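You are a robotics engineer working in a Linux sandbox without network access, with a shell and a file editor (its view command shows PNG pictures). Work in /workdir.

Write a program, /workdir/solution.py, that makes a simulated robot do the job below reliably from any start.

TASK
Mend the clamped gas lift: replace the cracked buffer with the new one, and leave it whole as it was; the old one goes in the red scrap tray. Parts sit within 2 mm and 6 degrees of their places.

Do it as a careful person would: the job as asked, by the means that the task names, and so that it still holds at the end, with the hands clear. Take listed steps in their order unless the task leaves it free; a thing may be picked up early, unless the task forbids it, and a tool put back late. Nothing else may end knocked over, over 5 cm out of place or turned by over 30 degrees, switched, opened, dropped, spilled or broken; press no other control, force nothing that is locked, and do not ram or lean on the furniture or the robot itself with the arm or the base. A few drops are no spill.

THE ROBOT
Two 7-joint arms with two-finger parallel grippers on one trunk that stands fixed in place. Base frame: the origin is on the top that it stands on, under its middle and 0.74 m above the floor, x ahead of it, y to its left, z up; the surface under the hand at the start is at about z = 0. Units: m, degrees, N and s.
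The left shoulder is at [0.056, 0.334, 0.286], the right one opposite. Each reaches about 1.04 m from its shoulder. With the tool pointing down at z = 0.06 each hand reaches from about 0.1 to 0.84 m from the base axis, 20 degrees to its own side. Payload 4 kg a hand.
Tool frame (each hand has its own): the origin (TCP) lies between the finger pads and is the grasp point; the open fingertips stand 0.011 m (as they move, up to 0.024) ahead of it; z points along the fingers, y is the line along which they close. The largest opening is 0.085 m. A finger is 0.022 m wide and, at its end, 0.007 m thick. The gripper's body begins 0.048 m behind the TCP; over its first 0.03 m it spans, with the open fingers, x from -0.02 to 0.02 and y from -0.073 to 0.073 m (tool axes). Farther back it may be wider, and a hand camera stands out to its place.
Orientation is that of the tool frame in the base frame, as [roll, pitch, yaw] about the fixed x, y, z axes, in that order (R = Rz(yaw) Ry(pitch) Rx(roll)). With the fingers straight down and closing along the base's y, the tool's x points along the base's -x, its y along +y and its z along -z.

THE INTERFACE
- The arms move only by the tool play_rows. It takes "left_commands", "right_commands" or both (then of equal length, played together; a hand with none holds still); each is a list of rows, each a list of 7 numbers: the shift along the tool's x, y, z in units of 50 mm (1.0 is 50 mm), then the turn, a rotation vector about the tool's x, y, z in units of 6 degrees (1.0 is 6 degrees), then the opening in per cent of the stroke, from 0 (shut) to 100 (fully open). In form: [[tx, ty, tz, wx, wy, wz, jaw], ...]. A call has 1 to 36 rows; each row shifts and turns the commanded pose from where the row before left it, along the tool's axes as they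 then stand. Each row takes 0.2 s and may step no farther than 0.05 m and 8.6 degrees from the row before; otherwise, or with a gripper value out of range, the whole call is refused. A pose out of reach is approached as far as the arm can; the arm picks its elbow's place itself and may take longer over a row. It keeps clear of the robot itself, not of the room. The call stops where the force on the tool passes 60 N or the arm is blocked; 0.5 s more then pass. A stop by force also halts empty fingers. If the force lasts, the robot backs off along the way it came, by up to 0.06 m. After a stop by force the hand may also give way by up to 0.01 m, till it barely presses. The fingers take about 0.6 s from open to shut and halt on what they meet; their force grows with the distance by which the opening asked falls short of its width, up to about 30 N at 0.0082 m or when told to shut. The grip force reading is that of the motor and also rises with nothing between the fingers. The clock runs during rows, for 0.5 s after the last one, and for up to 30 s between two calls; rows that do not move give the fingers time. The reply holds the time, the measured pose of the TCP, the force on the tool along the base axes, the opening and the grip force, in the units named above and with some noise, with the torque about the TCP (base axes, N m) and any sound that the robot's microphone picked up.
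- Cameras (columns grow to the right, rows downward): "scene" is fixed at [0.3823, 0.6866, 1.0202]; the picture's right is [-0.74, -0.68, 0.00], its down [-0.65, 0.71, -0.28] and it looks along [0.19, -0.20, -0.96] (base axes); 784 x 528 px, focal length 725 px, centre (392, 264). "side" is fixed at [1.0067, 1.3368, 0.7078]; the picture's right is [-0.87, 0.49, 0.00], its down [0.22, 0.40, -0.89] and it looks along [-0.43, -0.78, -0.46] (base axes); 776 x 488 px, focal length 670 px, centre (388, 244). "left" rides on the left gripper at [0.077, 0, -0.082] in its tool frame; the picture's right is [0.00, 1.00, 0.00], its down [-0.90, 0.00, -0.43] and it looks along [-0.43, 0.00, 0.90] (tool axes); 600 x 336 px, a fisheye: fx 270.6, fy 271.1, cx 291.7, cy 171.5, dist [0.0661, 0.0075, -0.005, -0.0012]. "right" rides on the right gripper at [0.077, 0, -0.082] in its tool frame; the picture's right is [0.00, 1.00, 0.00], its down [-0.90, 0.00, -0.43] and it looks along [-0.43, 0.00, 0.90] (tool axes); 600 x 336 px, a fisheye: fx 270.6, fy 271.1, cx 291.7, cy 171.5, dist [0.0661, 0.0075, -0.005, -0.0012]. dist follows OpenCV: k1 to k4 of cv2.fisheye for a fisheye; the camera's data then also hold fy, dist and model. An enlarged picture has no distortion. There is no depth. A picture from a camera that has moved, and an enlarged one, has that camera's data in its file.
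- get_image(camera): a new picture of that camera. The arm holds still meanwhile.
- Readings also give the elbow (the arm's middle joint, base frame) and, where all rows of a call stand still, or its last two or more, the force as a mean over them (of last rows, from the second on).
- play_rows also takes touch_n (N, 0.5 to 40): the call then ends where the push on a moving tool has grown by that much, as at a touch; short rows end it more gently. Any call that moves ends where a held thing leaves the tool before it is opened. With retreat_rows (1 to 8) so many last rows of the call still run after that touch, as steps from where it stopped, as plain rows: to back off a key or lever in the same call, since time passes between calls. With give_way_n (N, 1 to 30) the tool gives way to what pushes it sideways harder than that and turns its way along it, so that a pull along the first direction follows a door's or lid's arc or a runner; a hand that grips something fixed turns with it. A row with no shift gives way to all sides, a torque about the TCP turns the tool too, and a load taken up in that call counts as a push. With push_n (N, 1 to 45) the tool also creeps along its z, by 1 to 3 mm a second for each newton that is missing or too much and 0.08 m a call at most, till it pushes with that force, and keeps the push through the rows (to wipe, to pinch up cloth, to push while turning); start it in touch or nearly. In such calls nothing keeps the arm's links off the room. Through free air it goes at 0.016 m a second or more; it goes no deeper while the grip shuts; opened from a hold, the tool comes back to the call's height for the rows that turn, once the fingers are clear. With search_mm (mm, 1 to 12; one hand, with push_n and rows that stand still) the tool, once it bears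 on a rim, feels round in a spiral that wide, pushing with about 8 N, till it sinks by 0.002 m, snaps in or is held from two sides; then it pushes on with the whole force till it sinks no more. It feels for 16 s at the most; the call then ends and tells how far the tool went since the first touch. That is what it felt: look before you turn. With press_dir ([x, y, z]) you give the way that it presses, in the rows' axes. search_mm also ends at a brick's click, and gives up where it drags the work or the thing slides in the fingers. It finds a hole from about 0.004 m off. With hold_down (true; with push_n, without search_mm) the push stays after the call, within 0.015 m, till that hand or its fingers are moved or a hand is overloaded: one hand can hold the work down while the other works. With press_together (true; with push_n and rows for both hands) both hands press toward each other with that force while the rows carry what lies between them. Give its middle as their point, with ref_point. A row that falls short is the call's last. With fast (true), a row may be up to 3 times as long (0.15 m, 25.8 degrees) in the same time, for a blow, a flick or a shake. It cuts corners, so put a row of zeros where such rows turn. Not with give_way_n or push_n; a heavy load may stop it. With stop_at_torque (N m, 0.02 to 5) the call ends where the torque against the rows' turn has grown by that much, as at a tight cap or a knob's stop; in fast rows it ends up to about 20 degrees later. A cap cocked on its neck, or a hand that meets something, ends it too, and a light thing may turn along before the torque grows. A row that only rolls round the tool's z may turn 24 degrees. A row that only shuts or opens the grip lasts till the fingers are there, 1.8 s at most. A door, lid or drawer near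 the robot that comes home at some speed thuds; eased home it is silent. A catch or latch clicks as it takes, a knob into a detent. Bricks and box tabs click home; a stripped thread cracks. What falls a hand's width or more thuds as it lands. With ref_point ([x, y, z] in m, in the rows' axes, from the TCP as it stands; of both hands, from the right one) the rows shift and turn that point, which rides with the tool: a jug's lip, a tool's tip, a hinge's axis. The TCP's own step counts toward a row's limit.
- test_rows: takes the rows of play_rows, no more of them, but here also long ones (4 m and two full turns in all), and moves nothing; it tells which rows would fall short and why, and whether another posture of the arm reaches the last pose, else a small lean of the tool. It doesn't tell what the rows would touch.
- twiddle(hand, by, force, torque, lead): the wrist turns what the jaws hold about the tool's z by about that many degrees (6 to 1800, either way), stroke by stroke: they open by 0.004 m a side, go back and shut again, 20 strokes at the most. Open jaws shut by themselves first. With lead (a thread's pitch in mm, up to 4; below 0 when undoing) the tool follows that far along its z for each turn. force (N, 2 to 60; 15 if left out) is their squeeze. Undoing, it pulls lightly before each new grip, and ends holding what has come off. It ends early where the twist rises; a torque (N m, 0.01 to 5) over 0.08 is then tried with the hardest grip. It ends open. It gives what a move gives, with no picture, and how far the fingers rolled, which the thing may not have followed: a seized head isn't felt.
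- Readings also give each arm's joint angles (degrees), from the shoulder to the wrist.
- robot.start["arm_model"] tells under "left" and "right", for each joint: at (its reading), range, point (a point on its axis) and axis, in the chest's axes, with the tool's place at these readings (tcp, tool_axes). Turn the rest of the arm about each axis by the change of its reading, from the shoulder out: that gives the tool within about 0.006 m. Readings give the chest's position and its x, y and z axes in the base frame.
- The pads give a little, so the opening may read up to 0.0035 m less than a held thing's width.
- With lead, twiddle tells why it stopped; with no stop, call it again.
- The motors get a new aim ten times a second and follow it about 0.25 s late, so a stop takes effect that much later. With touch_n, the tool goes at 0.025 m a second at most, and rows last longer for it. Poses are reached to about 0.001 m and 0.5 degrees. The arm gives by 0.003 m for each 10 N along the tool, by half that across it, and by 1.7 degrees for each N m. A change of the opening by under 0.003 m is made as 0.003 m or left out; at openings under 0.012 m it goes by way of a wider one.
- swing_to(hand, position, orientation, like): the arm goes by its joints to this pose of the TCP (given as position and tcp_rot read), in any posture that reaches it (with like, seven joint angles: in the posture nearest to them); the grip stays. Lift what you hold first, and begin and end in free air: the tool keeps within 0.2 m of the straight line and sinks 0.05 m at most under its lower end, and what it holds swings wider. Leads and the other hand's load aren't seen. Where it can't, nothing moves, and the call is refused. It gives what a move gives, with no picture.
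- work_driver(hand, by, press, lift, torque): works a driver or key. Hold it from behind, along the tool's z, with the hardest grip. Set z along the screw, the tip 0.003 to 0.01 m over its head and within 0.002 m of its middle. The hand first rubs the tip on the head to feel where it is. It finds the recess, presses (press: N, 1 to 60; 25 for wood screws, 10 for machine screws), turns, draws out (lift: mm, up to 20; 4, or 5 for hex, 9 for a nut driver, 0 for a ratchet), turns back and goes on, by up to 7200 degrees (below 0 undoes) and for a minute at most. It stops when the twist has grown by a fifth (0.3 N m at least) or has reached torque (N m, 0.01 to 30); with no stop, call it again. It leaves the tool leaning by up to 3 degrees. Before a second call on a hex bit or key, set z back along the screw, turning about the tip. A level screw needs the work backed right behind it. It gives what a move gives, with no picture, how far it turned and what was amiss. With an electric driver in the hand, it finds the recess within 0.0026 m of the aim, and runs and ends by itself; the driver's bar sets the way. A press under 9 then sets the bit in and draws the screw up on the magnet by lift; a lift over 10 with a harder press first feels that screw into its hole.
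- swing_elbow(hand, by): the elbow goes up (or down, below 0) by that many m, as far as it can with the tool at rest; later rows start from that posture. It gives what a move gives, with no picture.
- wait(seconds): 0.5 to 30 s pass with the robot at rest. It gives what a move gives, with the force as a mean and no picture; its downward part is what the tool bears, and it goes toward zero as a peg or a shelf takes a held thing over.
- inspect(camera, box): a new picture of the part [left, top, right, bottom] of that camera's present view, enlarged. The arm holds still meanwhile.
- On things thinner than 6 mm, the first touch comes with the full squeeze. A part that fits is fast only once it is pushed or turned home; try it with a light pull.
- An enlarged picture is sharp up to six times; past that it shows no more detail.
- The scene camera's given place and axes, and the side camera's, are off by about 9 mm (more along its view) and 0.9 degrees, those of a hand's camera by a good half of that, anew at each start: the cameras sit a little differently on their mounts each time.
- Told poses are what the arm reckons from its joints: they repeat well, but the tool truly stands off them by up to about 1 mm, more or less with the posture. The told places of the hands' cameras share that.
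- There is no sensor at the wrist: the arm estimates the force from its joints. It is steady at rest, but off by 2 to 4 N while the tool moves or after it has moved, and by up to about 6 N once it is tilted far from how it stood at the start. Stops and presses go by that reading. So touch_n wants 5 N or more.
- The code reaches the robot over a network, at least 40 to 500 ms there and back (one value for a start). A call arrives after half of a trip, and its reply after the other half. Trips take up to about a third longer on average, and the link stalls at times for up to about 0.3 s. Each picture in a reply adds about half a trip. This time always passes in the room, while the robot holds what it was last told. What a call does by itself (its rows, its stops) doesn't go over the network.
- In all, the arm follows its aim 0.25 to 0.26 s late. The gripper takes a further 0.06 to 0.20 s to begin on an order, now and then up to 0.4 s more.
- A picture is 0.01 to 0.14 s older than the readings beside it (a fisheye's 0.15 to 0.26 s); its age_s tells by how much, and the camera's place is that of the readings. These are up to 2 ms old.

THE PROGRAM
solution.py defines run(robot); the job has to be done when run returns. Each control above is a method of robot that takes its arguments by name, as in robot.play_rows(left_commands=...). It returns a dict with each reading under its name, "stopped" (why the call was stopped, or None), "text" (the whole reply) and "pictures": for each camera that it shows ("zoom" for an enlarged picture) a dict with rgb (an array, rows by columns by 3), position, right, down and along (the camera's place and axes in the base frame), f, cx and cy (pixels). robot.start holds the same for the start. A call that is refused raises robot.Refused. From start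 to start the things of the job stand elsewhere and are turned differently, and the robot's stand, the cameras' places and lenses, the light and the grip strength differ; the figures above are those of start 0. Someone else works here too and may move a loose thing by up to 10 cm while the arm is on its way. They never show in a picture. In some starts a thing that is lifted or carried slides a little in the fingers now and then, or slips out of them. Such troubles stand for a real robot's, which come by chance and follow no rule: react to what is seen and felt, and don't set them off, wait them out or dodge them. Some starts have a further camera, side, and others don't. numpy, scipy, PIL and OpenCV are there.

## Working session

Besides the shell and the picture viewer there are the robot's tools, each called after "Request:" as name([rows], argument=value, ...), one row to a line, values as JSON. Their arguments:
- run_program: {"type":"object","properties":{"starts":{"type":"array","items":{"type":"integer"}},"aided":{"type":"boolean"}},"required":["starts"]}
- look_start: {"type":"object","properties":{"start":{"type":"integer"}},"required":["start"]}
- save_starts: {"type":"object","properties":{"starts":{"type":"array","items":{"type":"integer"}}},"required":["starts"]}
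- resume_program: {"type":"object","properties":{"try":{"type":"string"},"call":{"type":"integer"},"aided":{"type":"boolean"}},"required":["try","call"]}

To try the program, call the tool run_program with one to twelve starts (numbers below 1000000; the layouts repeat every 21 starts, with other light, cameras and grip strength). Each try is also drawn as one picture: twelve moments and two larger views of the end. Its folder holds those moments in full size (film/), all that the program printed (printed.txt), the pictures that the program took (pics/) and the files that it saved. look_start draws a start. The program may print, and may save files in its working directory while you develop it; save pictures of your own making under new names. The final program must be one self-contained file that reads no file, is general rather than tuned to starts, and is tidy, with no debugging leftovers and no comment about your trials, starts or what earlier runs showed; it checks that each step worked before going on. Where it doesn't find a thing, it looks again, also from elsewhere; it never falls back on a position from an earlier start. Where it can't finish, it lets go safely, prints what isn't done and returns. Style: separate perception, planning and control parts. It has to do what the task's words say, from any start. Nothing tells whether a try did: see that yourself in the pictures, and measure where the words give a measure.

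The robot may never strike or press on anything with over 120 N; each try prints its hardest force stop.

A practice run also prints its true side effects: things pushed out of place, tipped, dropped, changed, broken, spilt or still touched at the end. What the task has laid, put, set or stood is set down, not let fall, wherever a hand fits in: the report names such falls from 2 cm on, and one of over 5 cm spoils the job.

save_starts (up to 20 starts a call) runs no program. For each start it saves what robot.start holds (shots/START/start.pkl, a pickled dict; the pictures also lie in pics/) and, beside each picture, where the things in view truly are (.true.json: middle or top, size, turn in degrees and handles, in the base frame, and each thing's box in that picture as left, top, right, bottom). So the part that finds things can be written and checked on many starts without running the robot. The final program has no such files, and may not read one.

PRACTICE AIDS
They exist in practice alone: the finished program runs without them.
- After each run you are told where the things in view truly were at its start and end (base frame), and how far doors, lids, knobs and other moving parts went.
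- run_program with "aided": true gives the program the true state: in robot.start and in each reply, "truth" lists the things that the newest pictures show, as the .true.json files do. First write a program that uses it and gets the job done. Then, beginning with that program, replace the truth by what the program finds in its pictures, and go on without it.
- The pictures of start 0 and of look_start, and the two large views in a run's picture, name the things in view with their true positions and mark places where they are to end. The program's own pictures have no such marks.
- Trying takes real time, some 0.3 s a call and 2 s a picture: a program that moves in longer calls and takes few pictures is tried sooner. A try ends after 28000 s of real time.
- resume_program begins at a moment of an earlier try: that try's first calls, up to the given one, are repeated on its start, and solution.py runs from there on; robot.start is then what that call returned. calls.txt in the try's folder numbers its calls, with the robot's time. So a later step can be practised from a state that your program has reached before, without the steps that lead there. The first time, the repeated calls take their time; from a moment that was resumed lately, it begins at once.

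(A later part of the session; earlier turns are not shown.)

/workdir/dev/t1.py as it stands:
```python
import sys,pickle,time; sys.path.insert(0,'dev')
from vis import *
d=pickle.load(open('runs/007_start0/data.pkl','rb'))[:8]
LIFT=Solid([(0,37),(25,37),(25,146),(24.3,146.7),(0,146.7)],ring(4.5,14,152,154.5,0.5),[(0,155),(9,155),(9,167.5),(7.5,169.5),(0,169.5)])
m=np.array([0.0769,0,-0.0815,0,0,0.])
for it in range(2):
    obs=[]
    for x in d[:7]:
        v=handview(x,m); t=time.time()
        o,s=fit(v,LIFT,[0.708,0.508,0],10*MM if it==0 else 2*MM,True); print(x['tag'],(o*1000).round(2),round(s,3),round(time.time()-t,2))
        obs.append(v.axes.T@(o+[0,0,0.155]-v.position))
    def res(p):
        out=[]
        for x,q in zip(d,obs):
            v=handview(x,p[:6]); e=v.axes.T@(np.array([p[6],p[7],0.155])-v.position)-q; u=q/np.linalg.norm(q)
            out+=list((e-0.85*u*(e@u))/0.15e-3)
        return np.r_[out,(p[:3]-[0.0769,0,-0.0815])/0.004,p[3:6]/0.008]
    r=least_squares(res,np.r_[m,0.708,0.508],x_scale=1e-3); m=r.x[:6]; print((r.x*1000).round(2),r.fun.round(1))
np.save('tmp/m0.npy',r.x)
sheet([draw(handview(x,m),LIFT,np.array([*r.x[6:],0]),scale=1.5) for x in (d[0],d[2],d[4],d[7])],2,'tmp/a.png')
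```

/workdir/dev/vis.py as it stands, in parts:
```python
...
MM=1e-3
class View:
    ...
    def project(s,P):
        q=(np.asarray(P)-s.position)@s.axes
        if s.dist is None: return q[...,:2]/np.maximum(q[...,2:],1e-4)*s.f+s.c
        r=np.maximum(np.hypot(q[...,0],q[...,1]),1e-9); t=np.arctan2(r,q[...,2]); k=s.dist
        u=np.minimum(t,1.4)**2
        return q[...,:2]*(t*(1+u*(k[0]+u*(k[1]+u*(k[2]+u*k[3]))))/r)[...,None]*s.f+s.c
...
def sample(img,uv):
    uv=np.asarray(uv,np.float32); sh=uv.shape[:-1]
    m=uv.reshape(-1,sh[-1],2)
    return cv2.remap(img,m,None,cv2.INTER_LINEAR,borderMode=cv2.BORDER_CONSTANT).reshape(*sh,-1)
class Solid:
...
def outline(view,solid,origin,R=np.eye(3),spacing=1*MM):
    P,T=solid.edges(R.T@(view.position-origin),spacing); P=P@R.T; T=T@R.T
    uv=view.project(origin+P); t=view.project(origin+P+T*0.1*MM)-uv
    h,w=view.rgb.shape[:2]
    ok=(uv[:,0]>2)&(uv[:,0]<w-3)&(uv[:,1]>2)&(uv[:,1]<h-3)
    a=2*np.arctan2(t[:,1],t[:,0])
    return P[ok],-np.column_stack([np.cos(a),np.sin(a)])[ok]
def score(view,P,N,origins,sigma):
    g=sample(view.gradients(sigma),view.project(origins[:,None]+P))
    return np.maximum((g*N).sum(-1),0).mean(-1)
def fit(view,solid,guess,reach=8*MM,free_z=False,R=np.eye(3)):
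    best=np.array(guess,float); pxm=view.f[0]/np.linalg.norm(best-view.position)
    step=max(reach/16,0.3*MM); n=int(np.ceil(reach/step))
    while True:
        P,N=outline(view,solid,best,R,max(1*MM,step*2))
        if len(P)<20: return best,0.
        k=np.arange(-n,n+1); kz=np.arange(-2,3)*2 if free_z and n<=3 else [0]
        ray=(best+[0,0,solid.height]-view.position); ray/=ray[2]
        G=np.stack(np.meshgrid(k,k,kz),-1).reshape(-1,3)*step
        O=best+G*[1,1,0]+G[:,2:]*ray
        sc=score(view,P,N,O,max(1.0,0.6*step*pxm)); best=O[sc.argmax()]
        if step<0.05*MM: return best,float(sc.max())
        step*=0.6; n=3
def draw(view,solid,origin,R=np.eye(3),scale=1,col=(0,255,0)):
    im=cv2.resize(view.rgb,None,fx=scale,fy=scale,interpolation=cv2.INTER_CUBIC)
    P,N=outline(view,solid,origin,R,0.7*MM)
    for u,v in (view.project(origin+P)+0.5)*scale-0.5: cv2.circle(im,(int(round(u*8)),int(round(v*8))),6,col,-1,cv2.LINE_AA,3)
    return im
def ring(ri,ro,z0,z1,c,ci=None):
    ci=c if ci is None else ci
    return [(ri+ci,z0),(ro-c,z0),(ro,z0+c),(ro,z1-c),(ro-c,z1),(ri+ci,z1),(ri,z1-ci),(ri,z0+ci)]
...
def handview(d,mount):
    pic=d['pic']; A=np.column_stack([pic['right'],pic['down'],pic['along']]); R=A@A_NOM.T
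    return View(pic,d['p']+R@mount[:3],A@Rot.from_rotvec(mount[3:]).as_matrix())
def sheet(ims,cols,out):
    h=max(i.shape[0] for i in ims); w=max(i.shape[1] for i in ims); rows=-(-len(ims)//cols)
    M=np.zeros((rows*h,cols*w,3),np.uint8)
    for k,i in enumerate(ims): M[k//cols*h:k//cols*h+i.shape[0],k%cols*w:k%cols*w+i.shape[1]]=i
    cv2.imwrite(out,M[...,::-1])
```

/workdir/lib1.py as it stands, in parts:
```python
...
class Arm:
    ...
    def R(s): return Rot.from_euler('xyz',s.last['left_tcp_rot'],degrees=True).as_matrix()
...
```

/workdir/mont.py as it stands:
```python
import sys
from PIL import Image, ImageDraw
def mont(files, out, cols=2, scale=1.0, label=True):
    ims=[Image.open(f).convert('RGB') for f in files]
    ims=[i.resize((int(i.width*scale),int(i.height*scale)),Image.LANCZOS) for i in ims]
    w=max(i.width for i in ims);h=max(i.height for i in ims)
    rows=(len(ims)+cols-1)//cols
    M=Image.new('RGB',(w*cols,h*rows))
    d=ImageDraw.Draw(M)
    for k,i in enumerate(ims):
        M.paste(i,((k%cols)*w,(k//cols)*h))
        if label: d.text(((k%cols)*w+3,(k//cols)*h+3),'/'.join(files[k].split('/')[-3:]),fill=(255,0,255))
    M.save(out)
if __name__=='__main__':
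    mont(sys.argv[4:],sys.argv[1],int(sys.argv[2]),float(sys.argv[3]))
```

View /workdir/tmp/a.png

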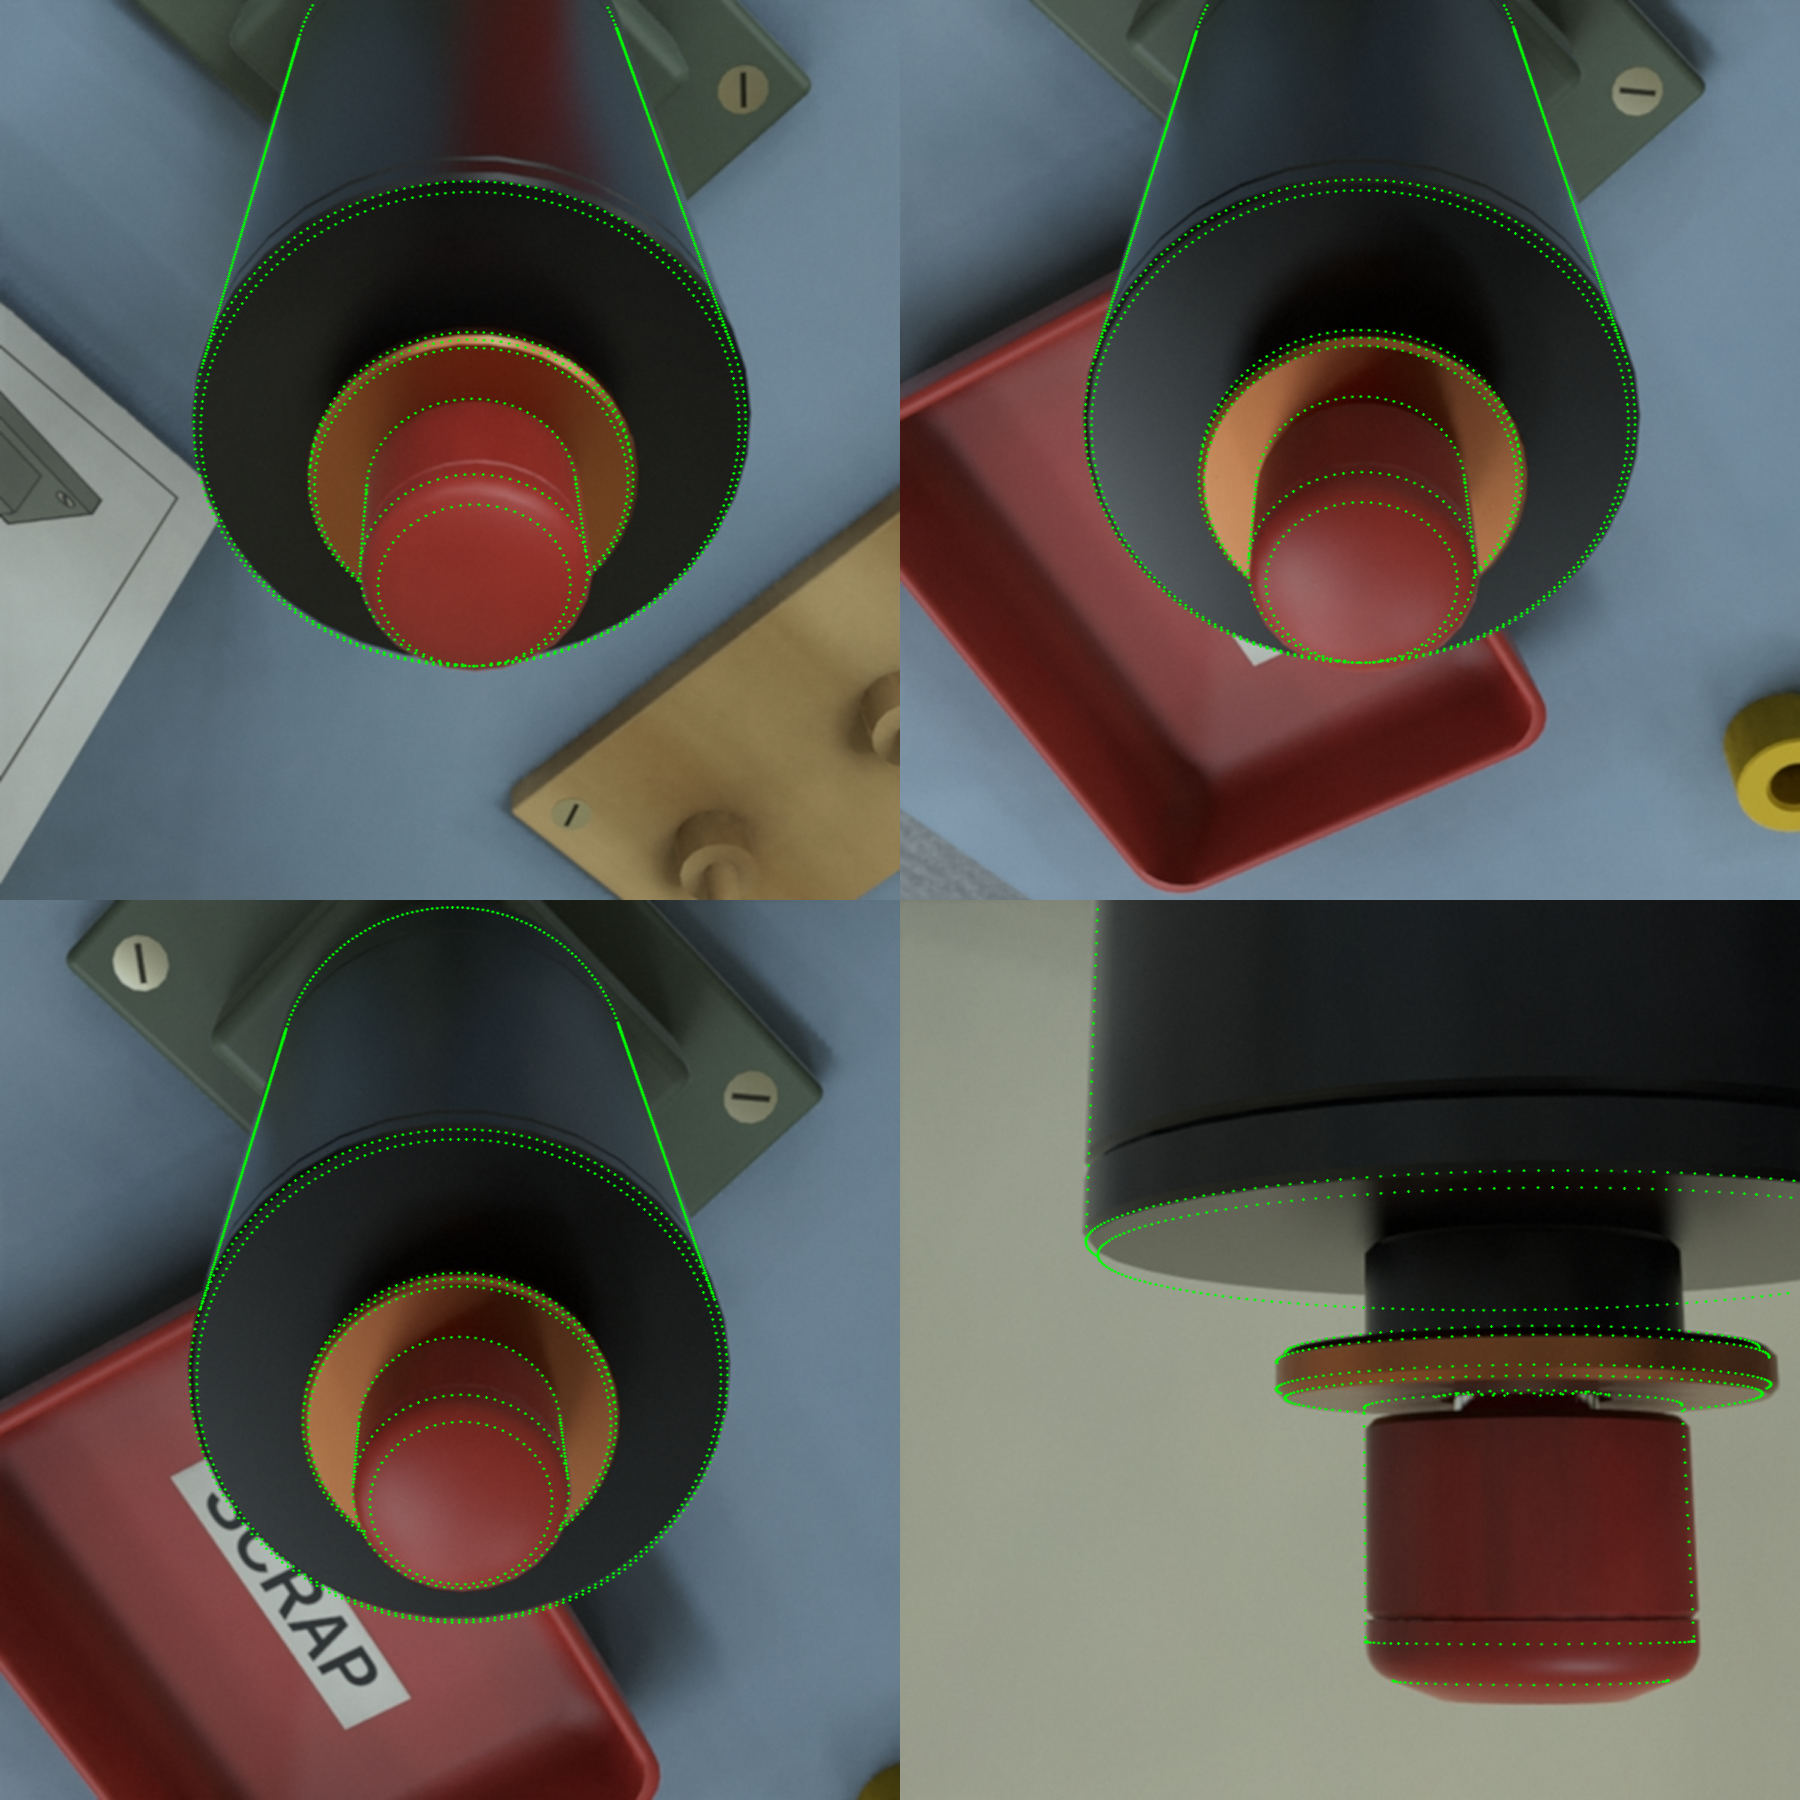

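```bash
cd /workdir; python3 - <<'EOF'
import re
s=open('dev/vis.py').read()
a=s.index('def fit('); b=s.index('def draw(')
s=s[:a]+'''def fit(view,solid,guess,reach=8*MM,depth=0.,R=np.eye(3)):
    best=np.array(guess,float); mid=R@[0,0,solid.height]; pxm=view.f[0]/np.linalg.norm(best+mid-view.position)
    step=max(reach/14,0.4*MM); n=int(np.ceil(reach/step)); nz=int(np.ceil(depth/step/4))
    for _ in range(30):
        P,N=outline(view,solid,best,R,max(1*MM,step*2))
        if len(P)<20: return best,0.
        k=np.arange(-n,n+1)
        ray=(best+mid-view.position); ray/=ray[2]
        G=np.stack(np.meshgrid(k,k,np.arange(-nz,nz+1)),-1).reshape(-1,3)
        O=best+G*[step,step,0]+G[:,2:]*4*step*ray
        sc=score(view,P,N,O,max(1.0,0.6*step*pxm)); i=sc.argmax(); best=O[i]
        if n>2 or np.abs(G[i]).max()<2:
            if step<0.05*MM: break
            step*=0.55
        n=2; nz=min(nz,1)*2
    return best,float(sc.max())
'''+s[b:]
s+='''
def rzmap(view,axis,z0,z1,rmax,res=0.05e-3):
    d=view.position[:2]-axis[:2]; d/=np.linalg.norm(d); t=np.array([-d[1],d[0],0])
    r,z=np.meshgrid(np.arange(-rmax,rmax,res),np.arange(z1,z0,-res))
    D=np.linalg.norm(view.position[:2]-axis[:2]); s=r/D
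    P=np.array([axis[0],axis[1],0])+(r*np.sqrt(1-s*s))[...,None]*t+(r*s)[...,None]*np.array([*d,0])+z[...,None]*[0,0,1]
    im=sample(view.rgb,view.project(P)); im=(255*(im/255.)**0.6).astype(np.uint8)
    for zz in range(int(z0*1000)+1,int(z1*1000)+1):
        y=int(round((z1-zz*1e-3)/res)); 
        for x in range(0,im.shape[1],int(1e-3/res)): cv2.circle(im,(x,y),1,(0,255,0) if zz%5 and round(x*res*1000-rmax*1000)%5 else (255,0,255),-1)
        if zz%5==0: cv2.putText(im,str(zz),(2,y+4),0,0.45,(255,255,0))
    return im
'''
open('dev/vis.py','w').write(s)
t=open('dev/t1.py').read()
t=t.replace("10*MM if it==0 else 2*MM,True","10*MM if it==0 else 2*MM,10*MM if it==0 else 2*MM").replace("range(2)","range(3)").replace("(7.5,169.5),(0,169.5)","(7.8,169),(0,169.5)").replace("(25,146),(24.3,146.7),(0,146.7)","(25,146),(0,146)").replace("(0,155),(9,155)","(0,155.5),(9,155.5)")
t=t[:t.index('sheet(')]+'''
d8={x['tag']:x for x in pickle.load(open('tmp/d008.pkl','rb'))}
L=r.x[6:]
sheet([rzmap(handview(d[7],m),L,0.138,0.173,0.027),rzmap(handview(d8['side_stack'],m),L,0.110,0.150,0.017),rzmap(handview(d8['side_bare'],m),L,0.110,0.150,0.017)],2,'tmp/a.png')
'''
open('dev/t1.py','w').write(t)
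EOF
python3 dev/t1.py | tail -12
```

```text
calf [708.62 508.42  -0.99] 0.575 0.09
[ 73.53  -2.03 -72.31  -1.21   3.06   2.24 707.74 508.34] [-0.5 -0.5  0.5  0.4 -0.5  0.5  0.3  0.4  0.1 -0.6  1.1  0.4  0.6  0.1
 -0.2  0.1 -0.3  0.4 -0.3 -0.4 -1.2 -0.8 -0.5  2.3 -0.2  0.4  0.3]
cal0 [7.0757e+02 5.0843e+02 4.0000e-01] 0.554 0.12
cal-90 [7.0769e+02 5.0849e+02 3.4000e-01] 0.561 0.12
cal-180 [707.82 508.33   0.  ] 0.575 0.12
cal-270 [7.0765e+02 5.0793e+02 3.6000e-01] 0.598 0.12
calh [ 7.077e+02  5.084e+02 -1.200e-01] 0.57 0.12
cals [7.0765e+02 5.0848e+02 3.6000e-01] 0.609 0.1
calf [708.5  508.38  -0.84] 0.576 0.1
[ 73.45  -2.12 -72.34  -0.73   3.43   1.63 707.74 508.34] [-0.5 -0.5  0.5  0.4 -0.4  0.4  0.2  0.3 -0.  -0.5  1.   0.4  0.6  0.1
 -0.1  0.1 -0.3  0.4 -0.2 -0.4 -1.1 -0.9 -0.5  2.3 -0.1  0.4  0.2]
```

View /workdir/tmp/a.png

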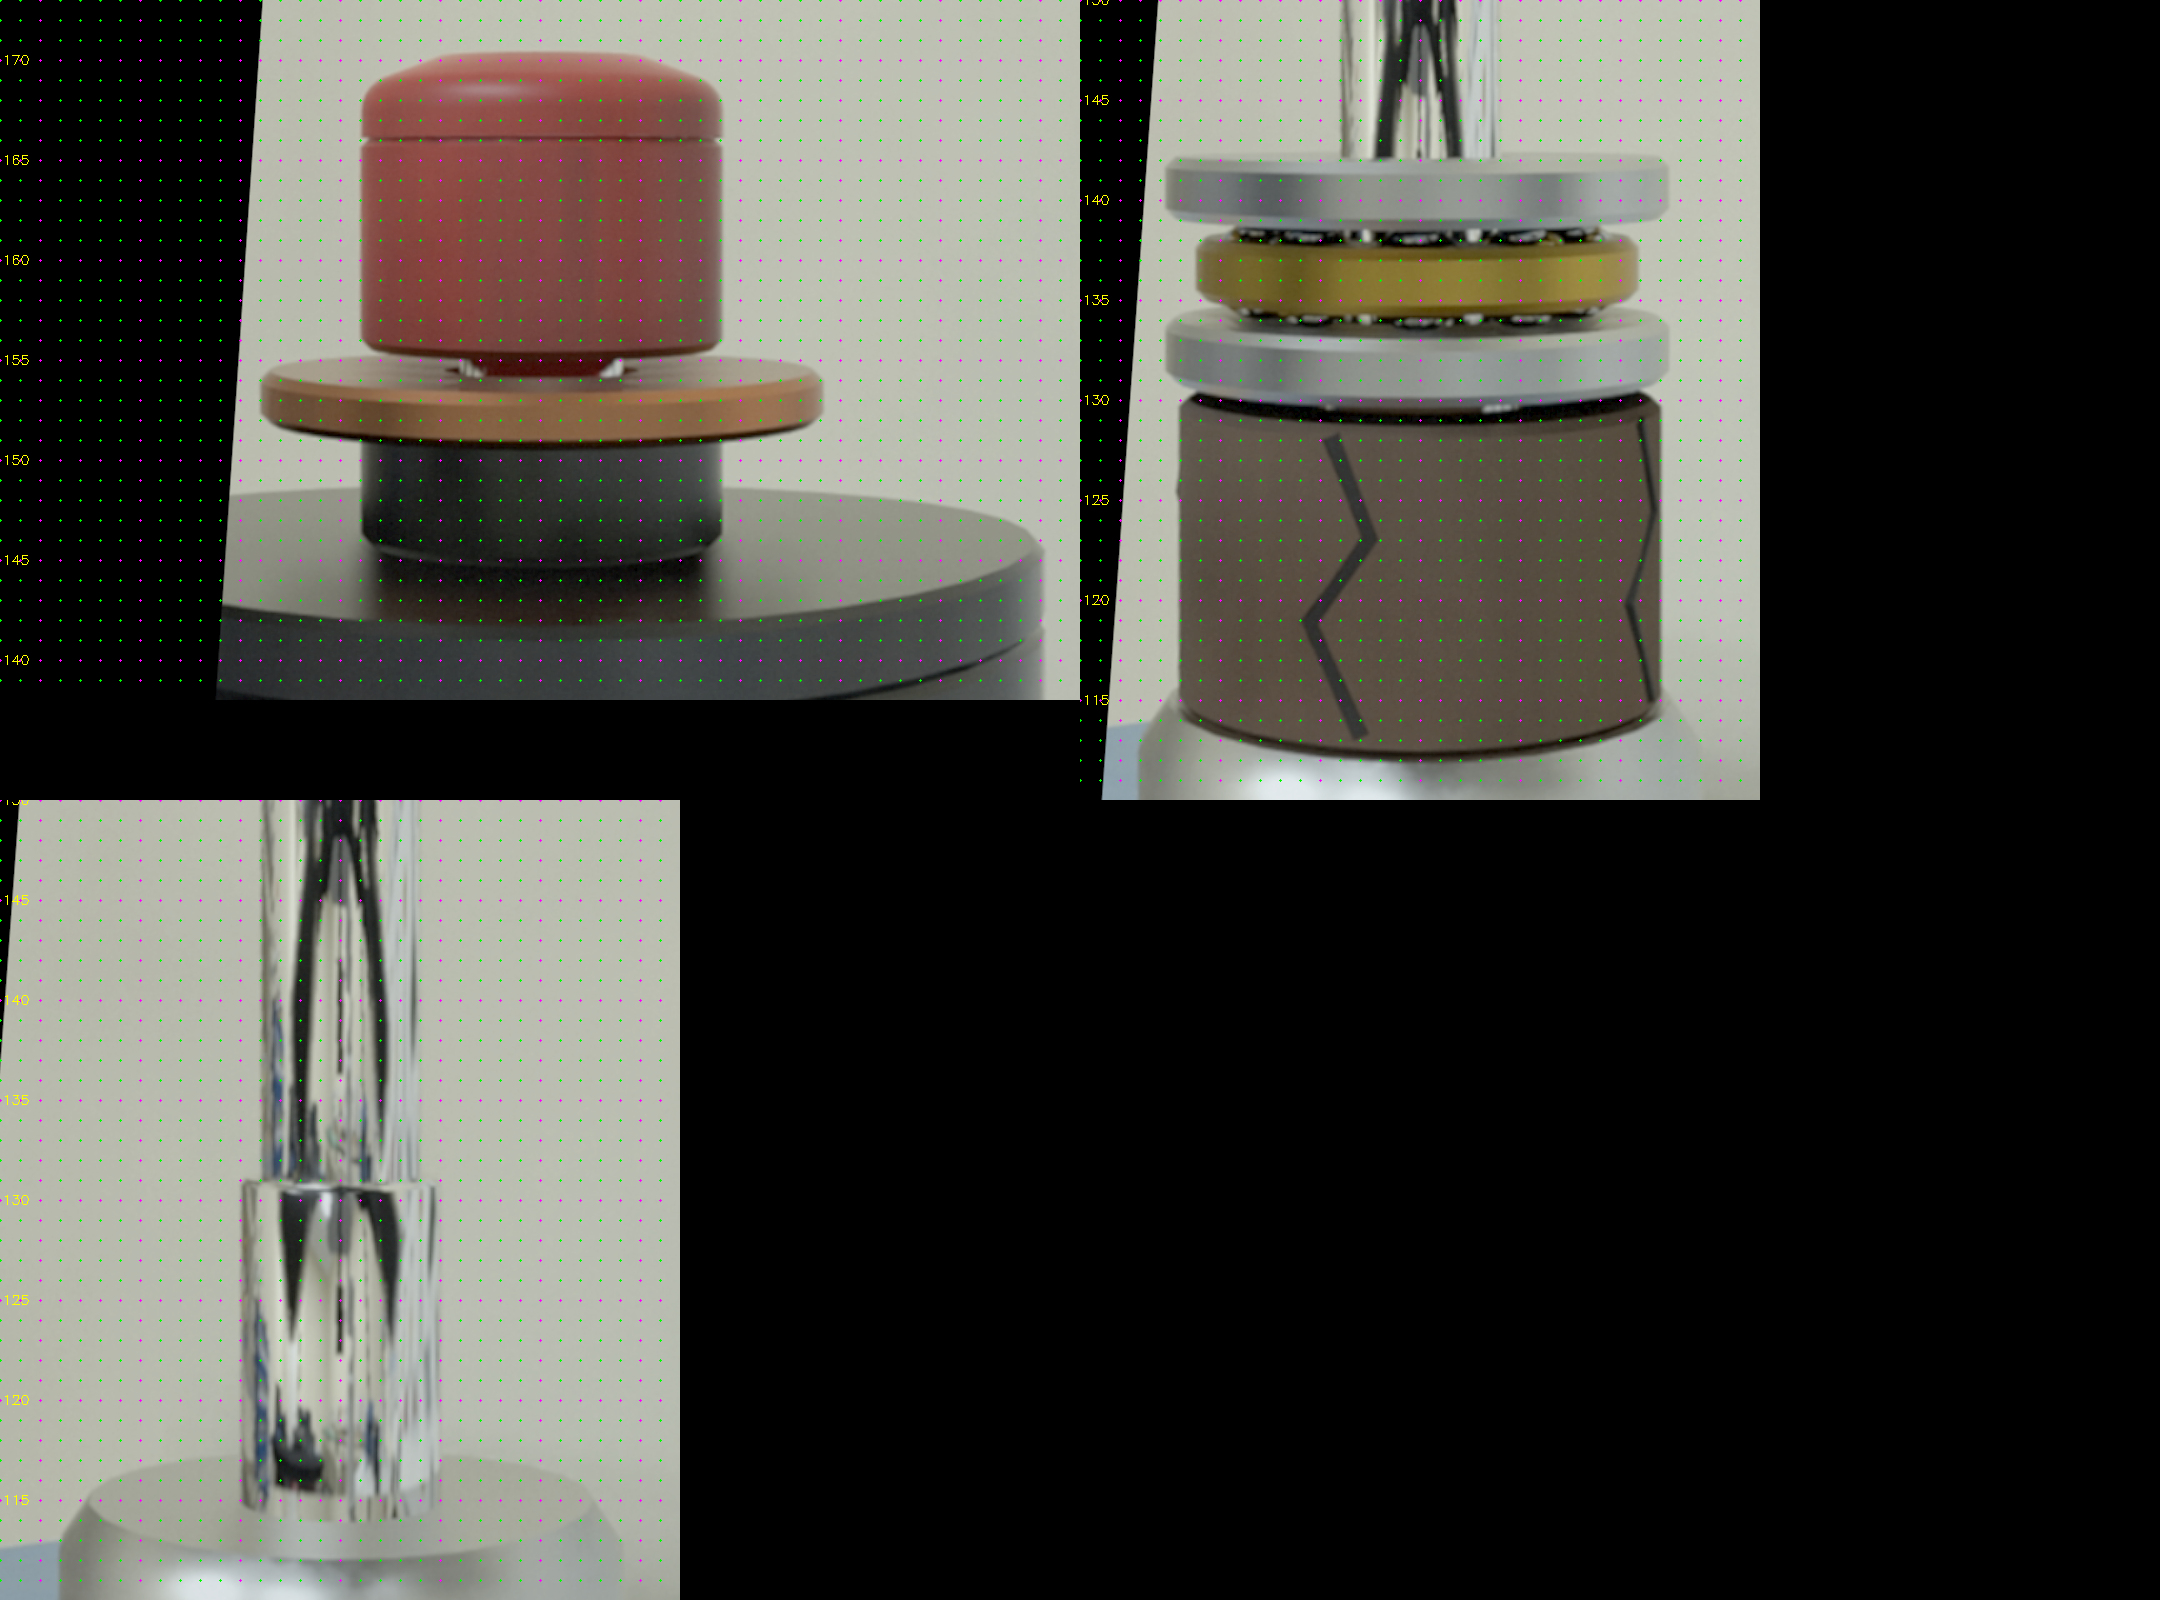

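```bash
cd /workdir; cat > dev/t2.py <<'EOF'
import sys,pickle,time; sys.path.insert(0,'dev')
from vis import *
np.set_printoptions(suppress=True,linewidth=200)
d=pickle.load(open('runs/007_start0/data.pkl','rb'))[:8]
def lift(p):
    zt,zb,c0,c1,cc,k0,k1,kr=p
    return Solid([(0,zb),(25,zb),(25,zt),(0,zt)],ring(4.5,14,c0,c1,cc),[(0,k0),(9,k0),(9,k1-2.2),(kr,k1-0.9),(0,k1)])
p=np.array([145.4,37,151.7,154.3,0.4,155.8,170.1,7.8])
m=np.load('tmp/m0.npy')
def total(p,m):
    S=lift(p); t=0
    for x in d:
        v=handview(x,m[:6]); v._g=x.setdefault('g',{}); o=np.array([*m[6:],0]); P,N=outline(v,S,o); t+=score(v,P,N,o[None],1.2)[0]*len(P)
    return t
for it in range(2):
    S=lift(p); obs=[]
    for x in d:
        v=handview(x,m[:6]); o,s=fit(v,S,[*m[6:],0],2*MM,2*MM); print(x['tag'],(o*1000).round(2),round(s,3))
        obs.append(v.axes.T@(o+[0,0,0.15]-v.position))
    def res(p):
        out=[]
        for x,q in zip(d,obs):
            v=handview(x,p[:6]); e=v.axes.T@(np.array([p[6],p[7],0.15])-v.position)-q; u=q/np.linalg.norm(q)
            out+=list((e-0.8*u*(e@u))/0.15e-3)
        return np.r_[out,(p[:3]-[0.0769,0,-0.0815])/0.005,p[3:6]/0.008]
    r=least_squares(res,m,x_scale=1e-3); m=r.x; print((r.x*1000).round(2),r.fun.round(1))
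    for i in range(len(p)):
        c=[p+np.eye(len(p))[i]*k for k in np.arange(-4,5)*0.15]; p=c[int(np.argmax([total(q,m) for q in c]))]
    print(p)
np.save('tmp/m0.npy',m)
EOF
python3 dev/t2.py | tail -13
cat > dev/t3.py <<'EOF'
import sys,pickle,time; sys.path.insert(0,'dev')
from vis import *
np.set_printoptions(suppress=True,linewidth=200)
m=np.load('tmp/m0.npy')
D=[('8',x) for x in pickle.load(open('tmp/d008.pkl','rb'))]+[('9',x) for x in pickle.load(open('tmp/d009.pkl','rb'))]
D={a+x['tag']:x for a,x in D}
def tip(w): return 0.011+np.sqrt(0.0575**2-(w/2000-0.0055)**2)-0.044
parts={'cu':([4.5,14,0,2.5,0.4,0.4],['8cu_table','9cu_table','9cu_taken','9cu_held','8cu_held']),
'race':([4.5,12.5,0,3,0.5,0.5],['8r1_table','8r2_table','9r1_table','9r1_taken','9r2_held','8r2_held']),
'cage':([4.5,11,0.7,4.3,0.6,0.4],['8cage_table','9cage_table','9cage_taken','9cage_held']),
'buf':([5.5,12,0,15.3,0.7,0.7],['9new_table','8old_table','8old_held'])}
ims=[]
for n,(p,tags) in parts.items():
    p=np.array(p,float); O={}
    for it in range(3):
        S=Solid(ring(*p))
        for t in tags:
            x=D[t]; v=handview(x,m[:6]); v._g=x.setdefault('g',{})
            z=(0.004 if 'old' in t else 0) if 'table' in t or 'taken' in t else x['p'][2]-(0.028 if 'old' in t else 0.024)
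            o,s=fit(v,S,O.get(t,[*x['p'][:2],z]),2*MM,0 if z<0.01 else 2*MM); O[t]=o
            if it==2: print(t,((o-x['p'])*1000).round(2),round(s,3))
        def total(p):
            S=Solid(ring(*p)); tt=0
            for t in tags:
                v=handview(D[t],m[:6]); v._g=D[t]['g']; P,N=outline(v,S,O[t],spacing=0.5e-3); tt+=score(v,P,N,O[t][None],1.0)[0]
            return tt
        for i in range(6):
            c=[p+np.eye(6)[i]*k for k in np.arange(-3,4)*0.1]; c=[q for q in c if q[4]>0.15 and q[5]>0.15]; p=c[int(np.argmax([total(q) for q in c]))]
    print(n,p.round(2))
    for t in (tags[0],tags[-1]): ims.append(draw(handview(D[t],m[:6]),Solid(ring(*p)),O[t],scale=1)[100:])
sheet(ims,3,'tmp/a.png')
EOF
python3 dev/t3.py
```

```text
side_all [710.52 508.46   0.  ] 0.524
[ 74.12  -1.9  -71.97  -4.73   2.11   2.45 707.73 508.34] [-0.5 -0.3  0.9  0.3 -0.   0.6  0.2  0.1  0.7 -0.6  1.5  0.5  0.7 -0.4  0.  -0.1 -0.   0.6 -0.3  0.1  0.1  0.2 -1.4 -3.3 -0.6 -0.4  1.9 -0.6  0.3  0.3]
[145.55  37.   151.7  154.15  -0.05 155.8  169.95   8.1 ]
cal0 [707.58 508.36   0.22] 0.608
cal-90 [707.68 508.39   0.  ] 0.615
cal-180 [707.91 508.34   0.22] 0.596
cal-270 [707.68 507.99   0.  ] 0.633
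calh [707.58 508.46  -0.22] 0.593
cals [707.67 508.4    0.  ] 0.634
calf [707.72 508.37  -0.11] 0.612
side_all [708.83 508.42   0.  ] 0.562
[ 74.05  -2.05 -72.05  -4.36   3.21   3.29 707.71 508.32] [-0.3 -0.3  0.4  0.2  0.1  0.1  0.1  0.2  0.4 -0.2  1.6  0.2  0.6 -0.4 -0.3  0.  -0.   0.2 -0.3  0.1 -0.1 -0.  -1.5 -1.1 -0.6 -0.4  1.9 -0.5  0.4  0.4]
[145.55  37.   152.3  153.7   -0.05 155.8  169.95   8.1 ]
8cu_table [  0.07  -0.19 -50.7 ] 0.647
9cu_table [  0.32   0.19 -55.1 ] 0.65
9cu_taken [ -0.1   -0.09 -24.  ] 0.627
9cu_held [ -0.38  -0.14 -23.64] 0.695
8cu_held [ -0.36  -0.08 -22.92] 0.714
cu [ 4.4 14.  -0.1  2.5  0.4  0.5]
8r1_table [  0.27  -0.31 -50.7 ] 0.621
8r2_table [  1.15   0.35 -50.7 ] 0.635
9r1_table [ -0.4    0.12 -54.7 ] 0.611
9r1_taken [ -0.52  -0.09 -24.  ] 0.682
9r2_held [ -0.1   -0.1  -24.21] 0.582
8r2_held [  0.34  -0.11 -23.88] 0.59
race [ 4.3 12.6  0.1  3.1  0.5  0.4]
8cage_table [  1.41  -0.17 -50.4 ] 0.686
9cage_table [  0.11   0.31 -54.8 ] 0.692
9cage_taken [ -0.36  -0.17 -24.1 ] 0.693
9cage_held [ -0.11  -0.16 -24.48] 0.726
cage [ 4.4 11.1  1.1  4.2  0.5  0.2]
9new_table [ -0.59   0.17 -56.1 ] 0.651
8old_table [  1.06   0.36 -45.9 ] 0.557
8old_held [  0.7   -0.17 -27.88] 0.604
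buf [ 5.5 12.1  0.4 15.4  0.5  0.9]
```

View /workdir/tmp/a.png

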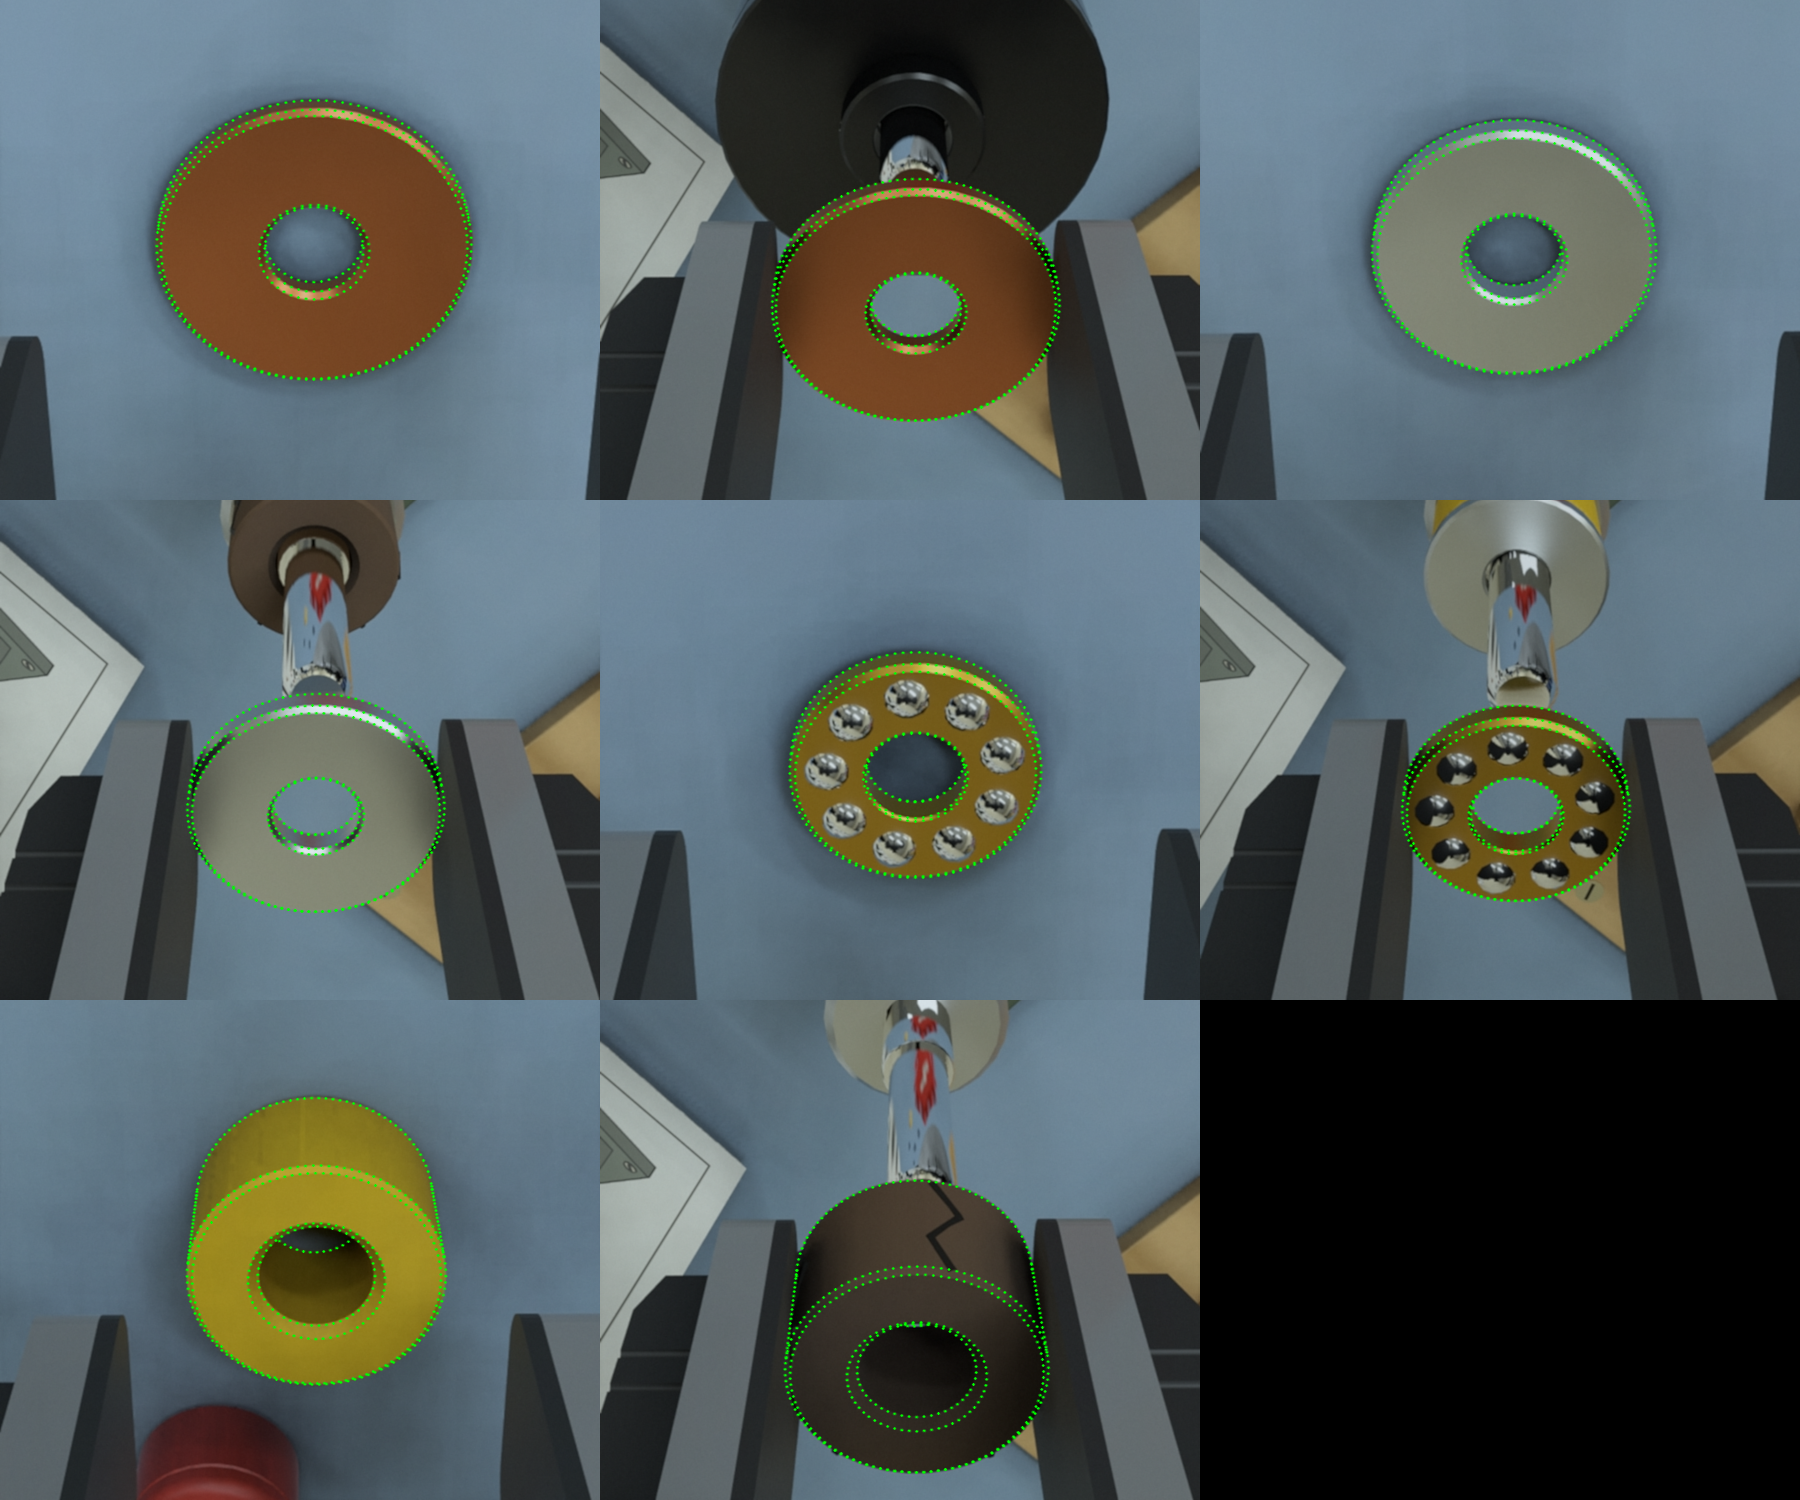

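Request:
save_starts(starts=[21,22,23,24,25,26,27,28,29,30,31,32,33,34,35,36,37,38,39,40])

```text
shots/21: start.pkl, pics/000_scene.true.json, pics/000_right.true.json, pics/000_left.true.json, pics/000_side.true.json
shots/22: start.pkl, pics/000_scene.true.json, pics/000_right.true.json, pics/000_left.true.json, pics/000_side.true.json
shots/23: start.pkl, pics/000_scene.true.json, pics/000_right.true.json, pics/000_left.true.json, pics/000_side.true.json
shots/24: start.pkl, pics/000_scene.true.json, pics/000_right.true.json, pics/000_left.true.json, pics/000_side.true.json
shots/25: start.pkl, pics/000_scene.true.json, pics/000_right.true.json, pics/000_left.true.json, pics/000_side.true.json
shots/26: start.pkl, pics/000_scene.true.json, pics/000_right.true.json, pics/000_left.true.json, pics/000_side.true.json
shots/27: start.pkl, pics/000_scene.true.json, pics/000_right.true.json, pics/000_left.true.json, pics/000_side.true.json
shots/28: start.pkl, pics/000_scene.true.json, pics/000_right.true.json, pics/000_left.true.json, pics/000_side.true.json
shots/29: start.pkl, pics/000_scene.true.json, pics/000_right.true.json, pics/000_left.true.json, pics/000_side.true.json
shots/30: start.pkl, pics/000_scene.true.json, pics/000_right.true.json, pics/000_left.true.json, pics/000_side.true.json
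shots/31: start.pkl, pics/000_scene.true.json, pics/000_right.true.json, pics/000_left.true.json, pics/000_side.true.json
shots/32: start.pkl, pics/000_scene.true.json, pics/000_right.true.json, pics/000_left.true.json, pics/000_side.true.json
shots/33: start.pkl, pics/000_scene.true.json, pics/000_right.true.json, pics/000_left.true.json, pics/000_side.true.json
shots/34: start.pkl, pics/000_scene.true.json, pics/000_right.true.json, pics/000_left.true.json, pics/000_side.true.json
shots/35: start.pkl, pics/000_scene.true.json, pics/000_right.true.json, pics/000_left.true.json, pics/000_side.true.json
shots/36: start.pkl, pics/000_scene.true.json, pics/000_right.true.json, pics/000_left.true.json, pics/000_side.true.json
shots/37: start.pkl, pics/000_scene.true.json, pics/000_right.true.json, pics/000_left.true.json, pics/000_side.true.json
shots/38: start.pkl, pics/000_scene.true.json, pics/000_right.true.json, pics/000_left.true.json, pics/000_side.true.json
shots/39: start.pkl, pics/000_scene.true.json, pics/000_right.true.json, pics/000_left.true.json, pics/000_side.true.json
shots/40: start.pkl, pics/000_scene.true.json, pics/000_right.true.json, pics/000_left.true.json, pics/000_side.true.json
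```

```bash
cd /workdir; python3 mont.py tmp/a.png 5 0.5 $(for k in $(seq 21 40); do ls shots/$k/pics/*scene.png; done)
```

```text
(no output)
```

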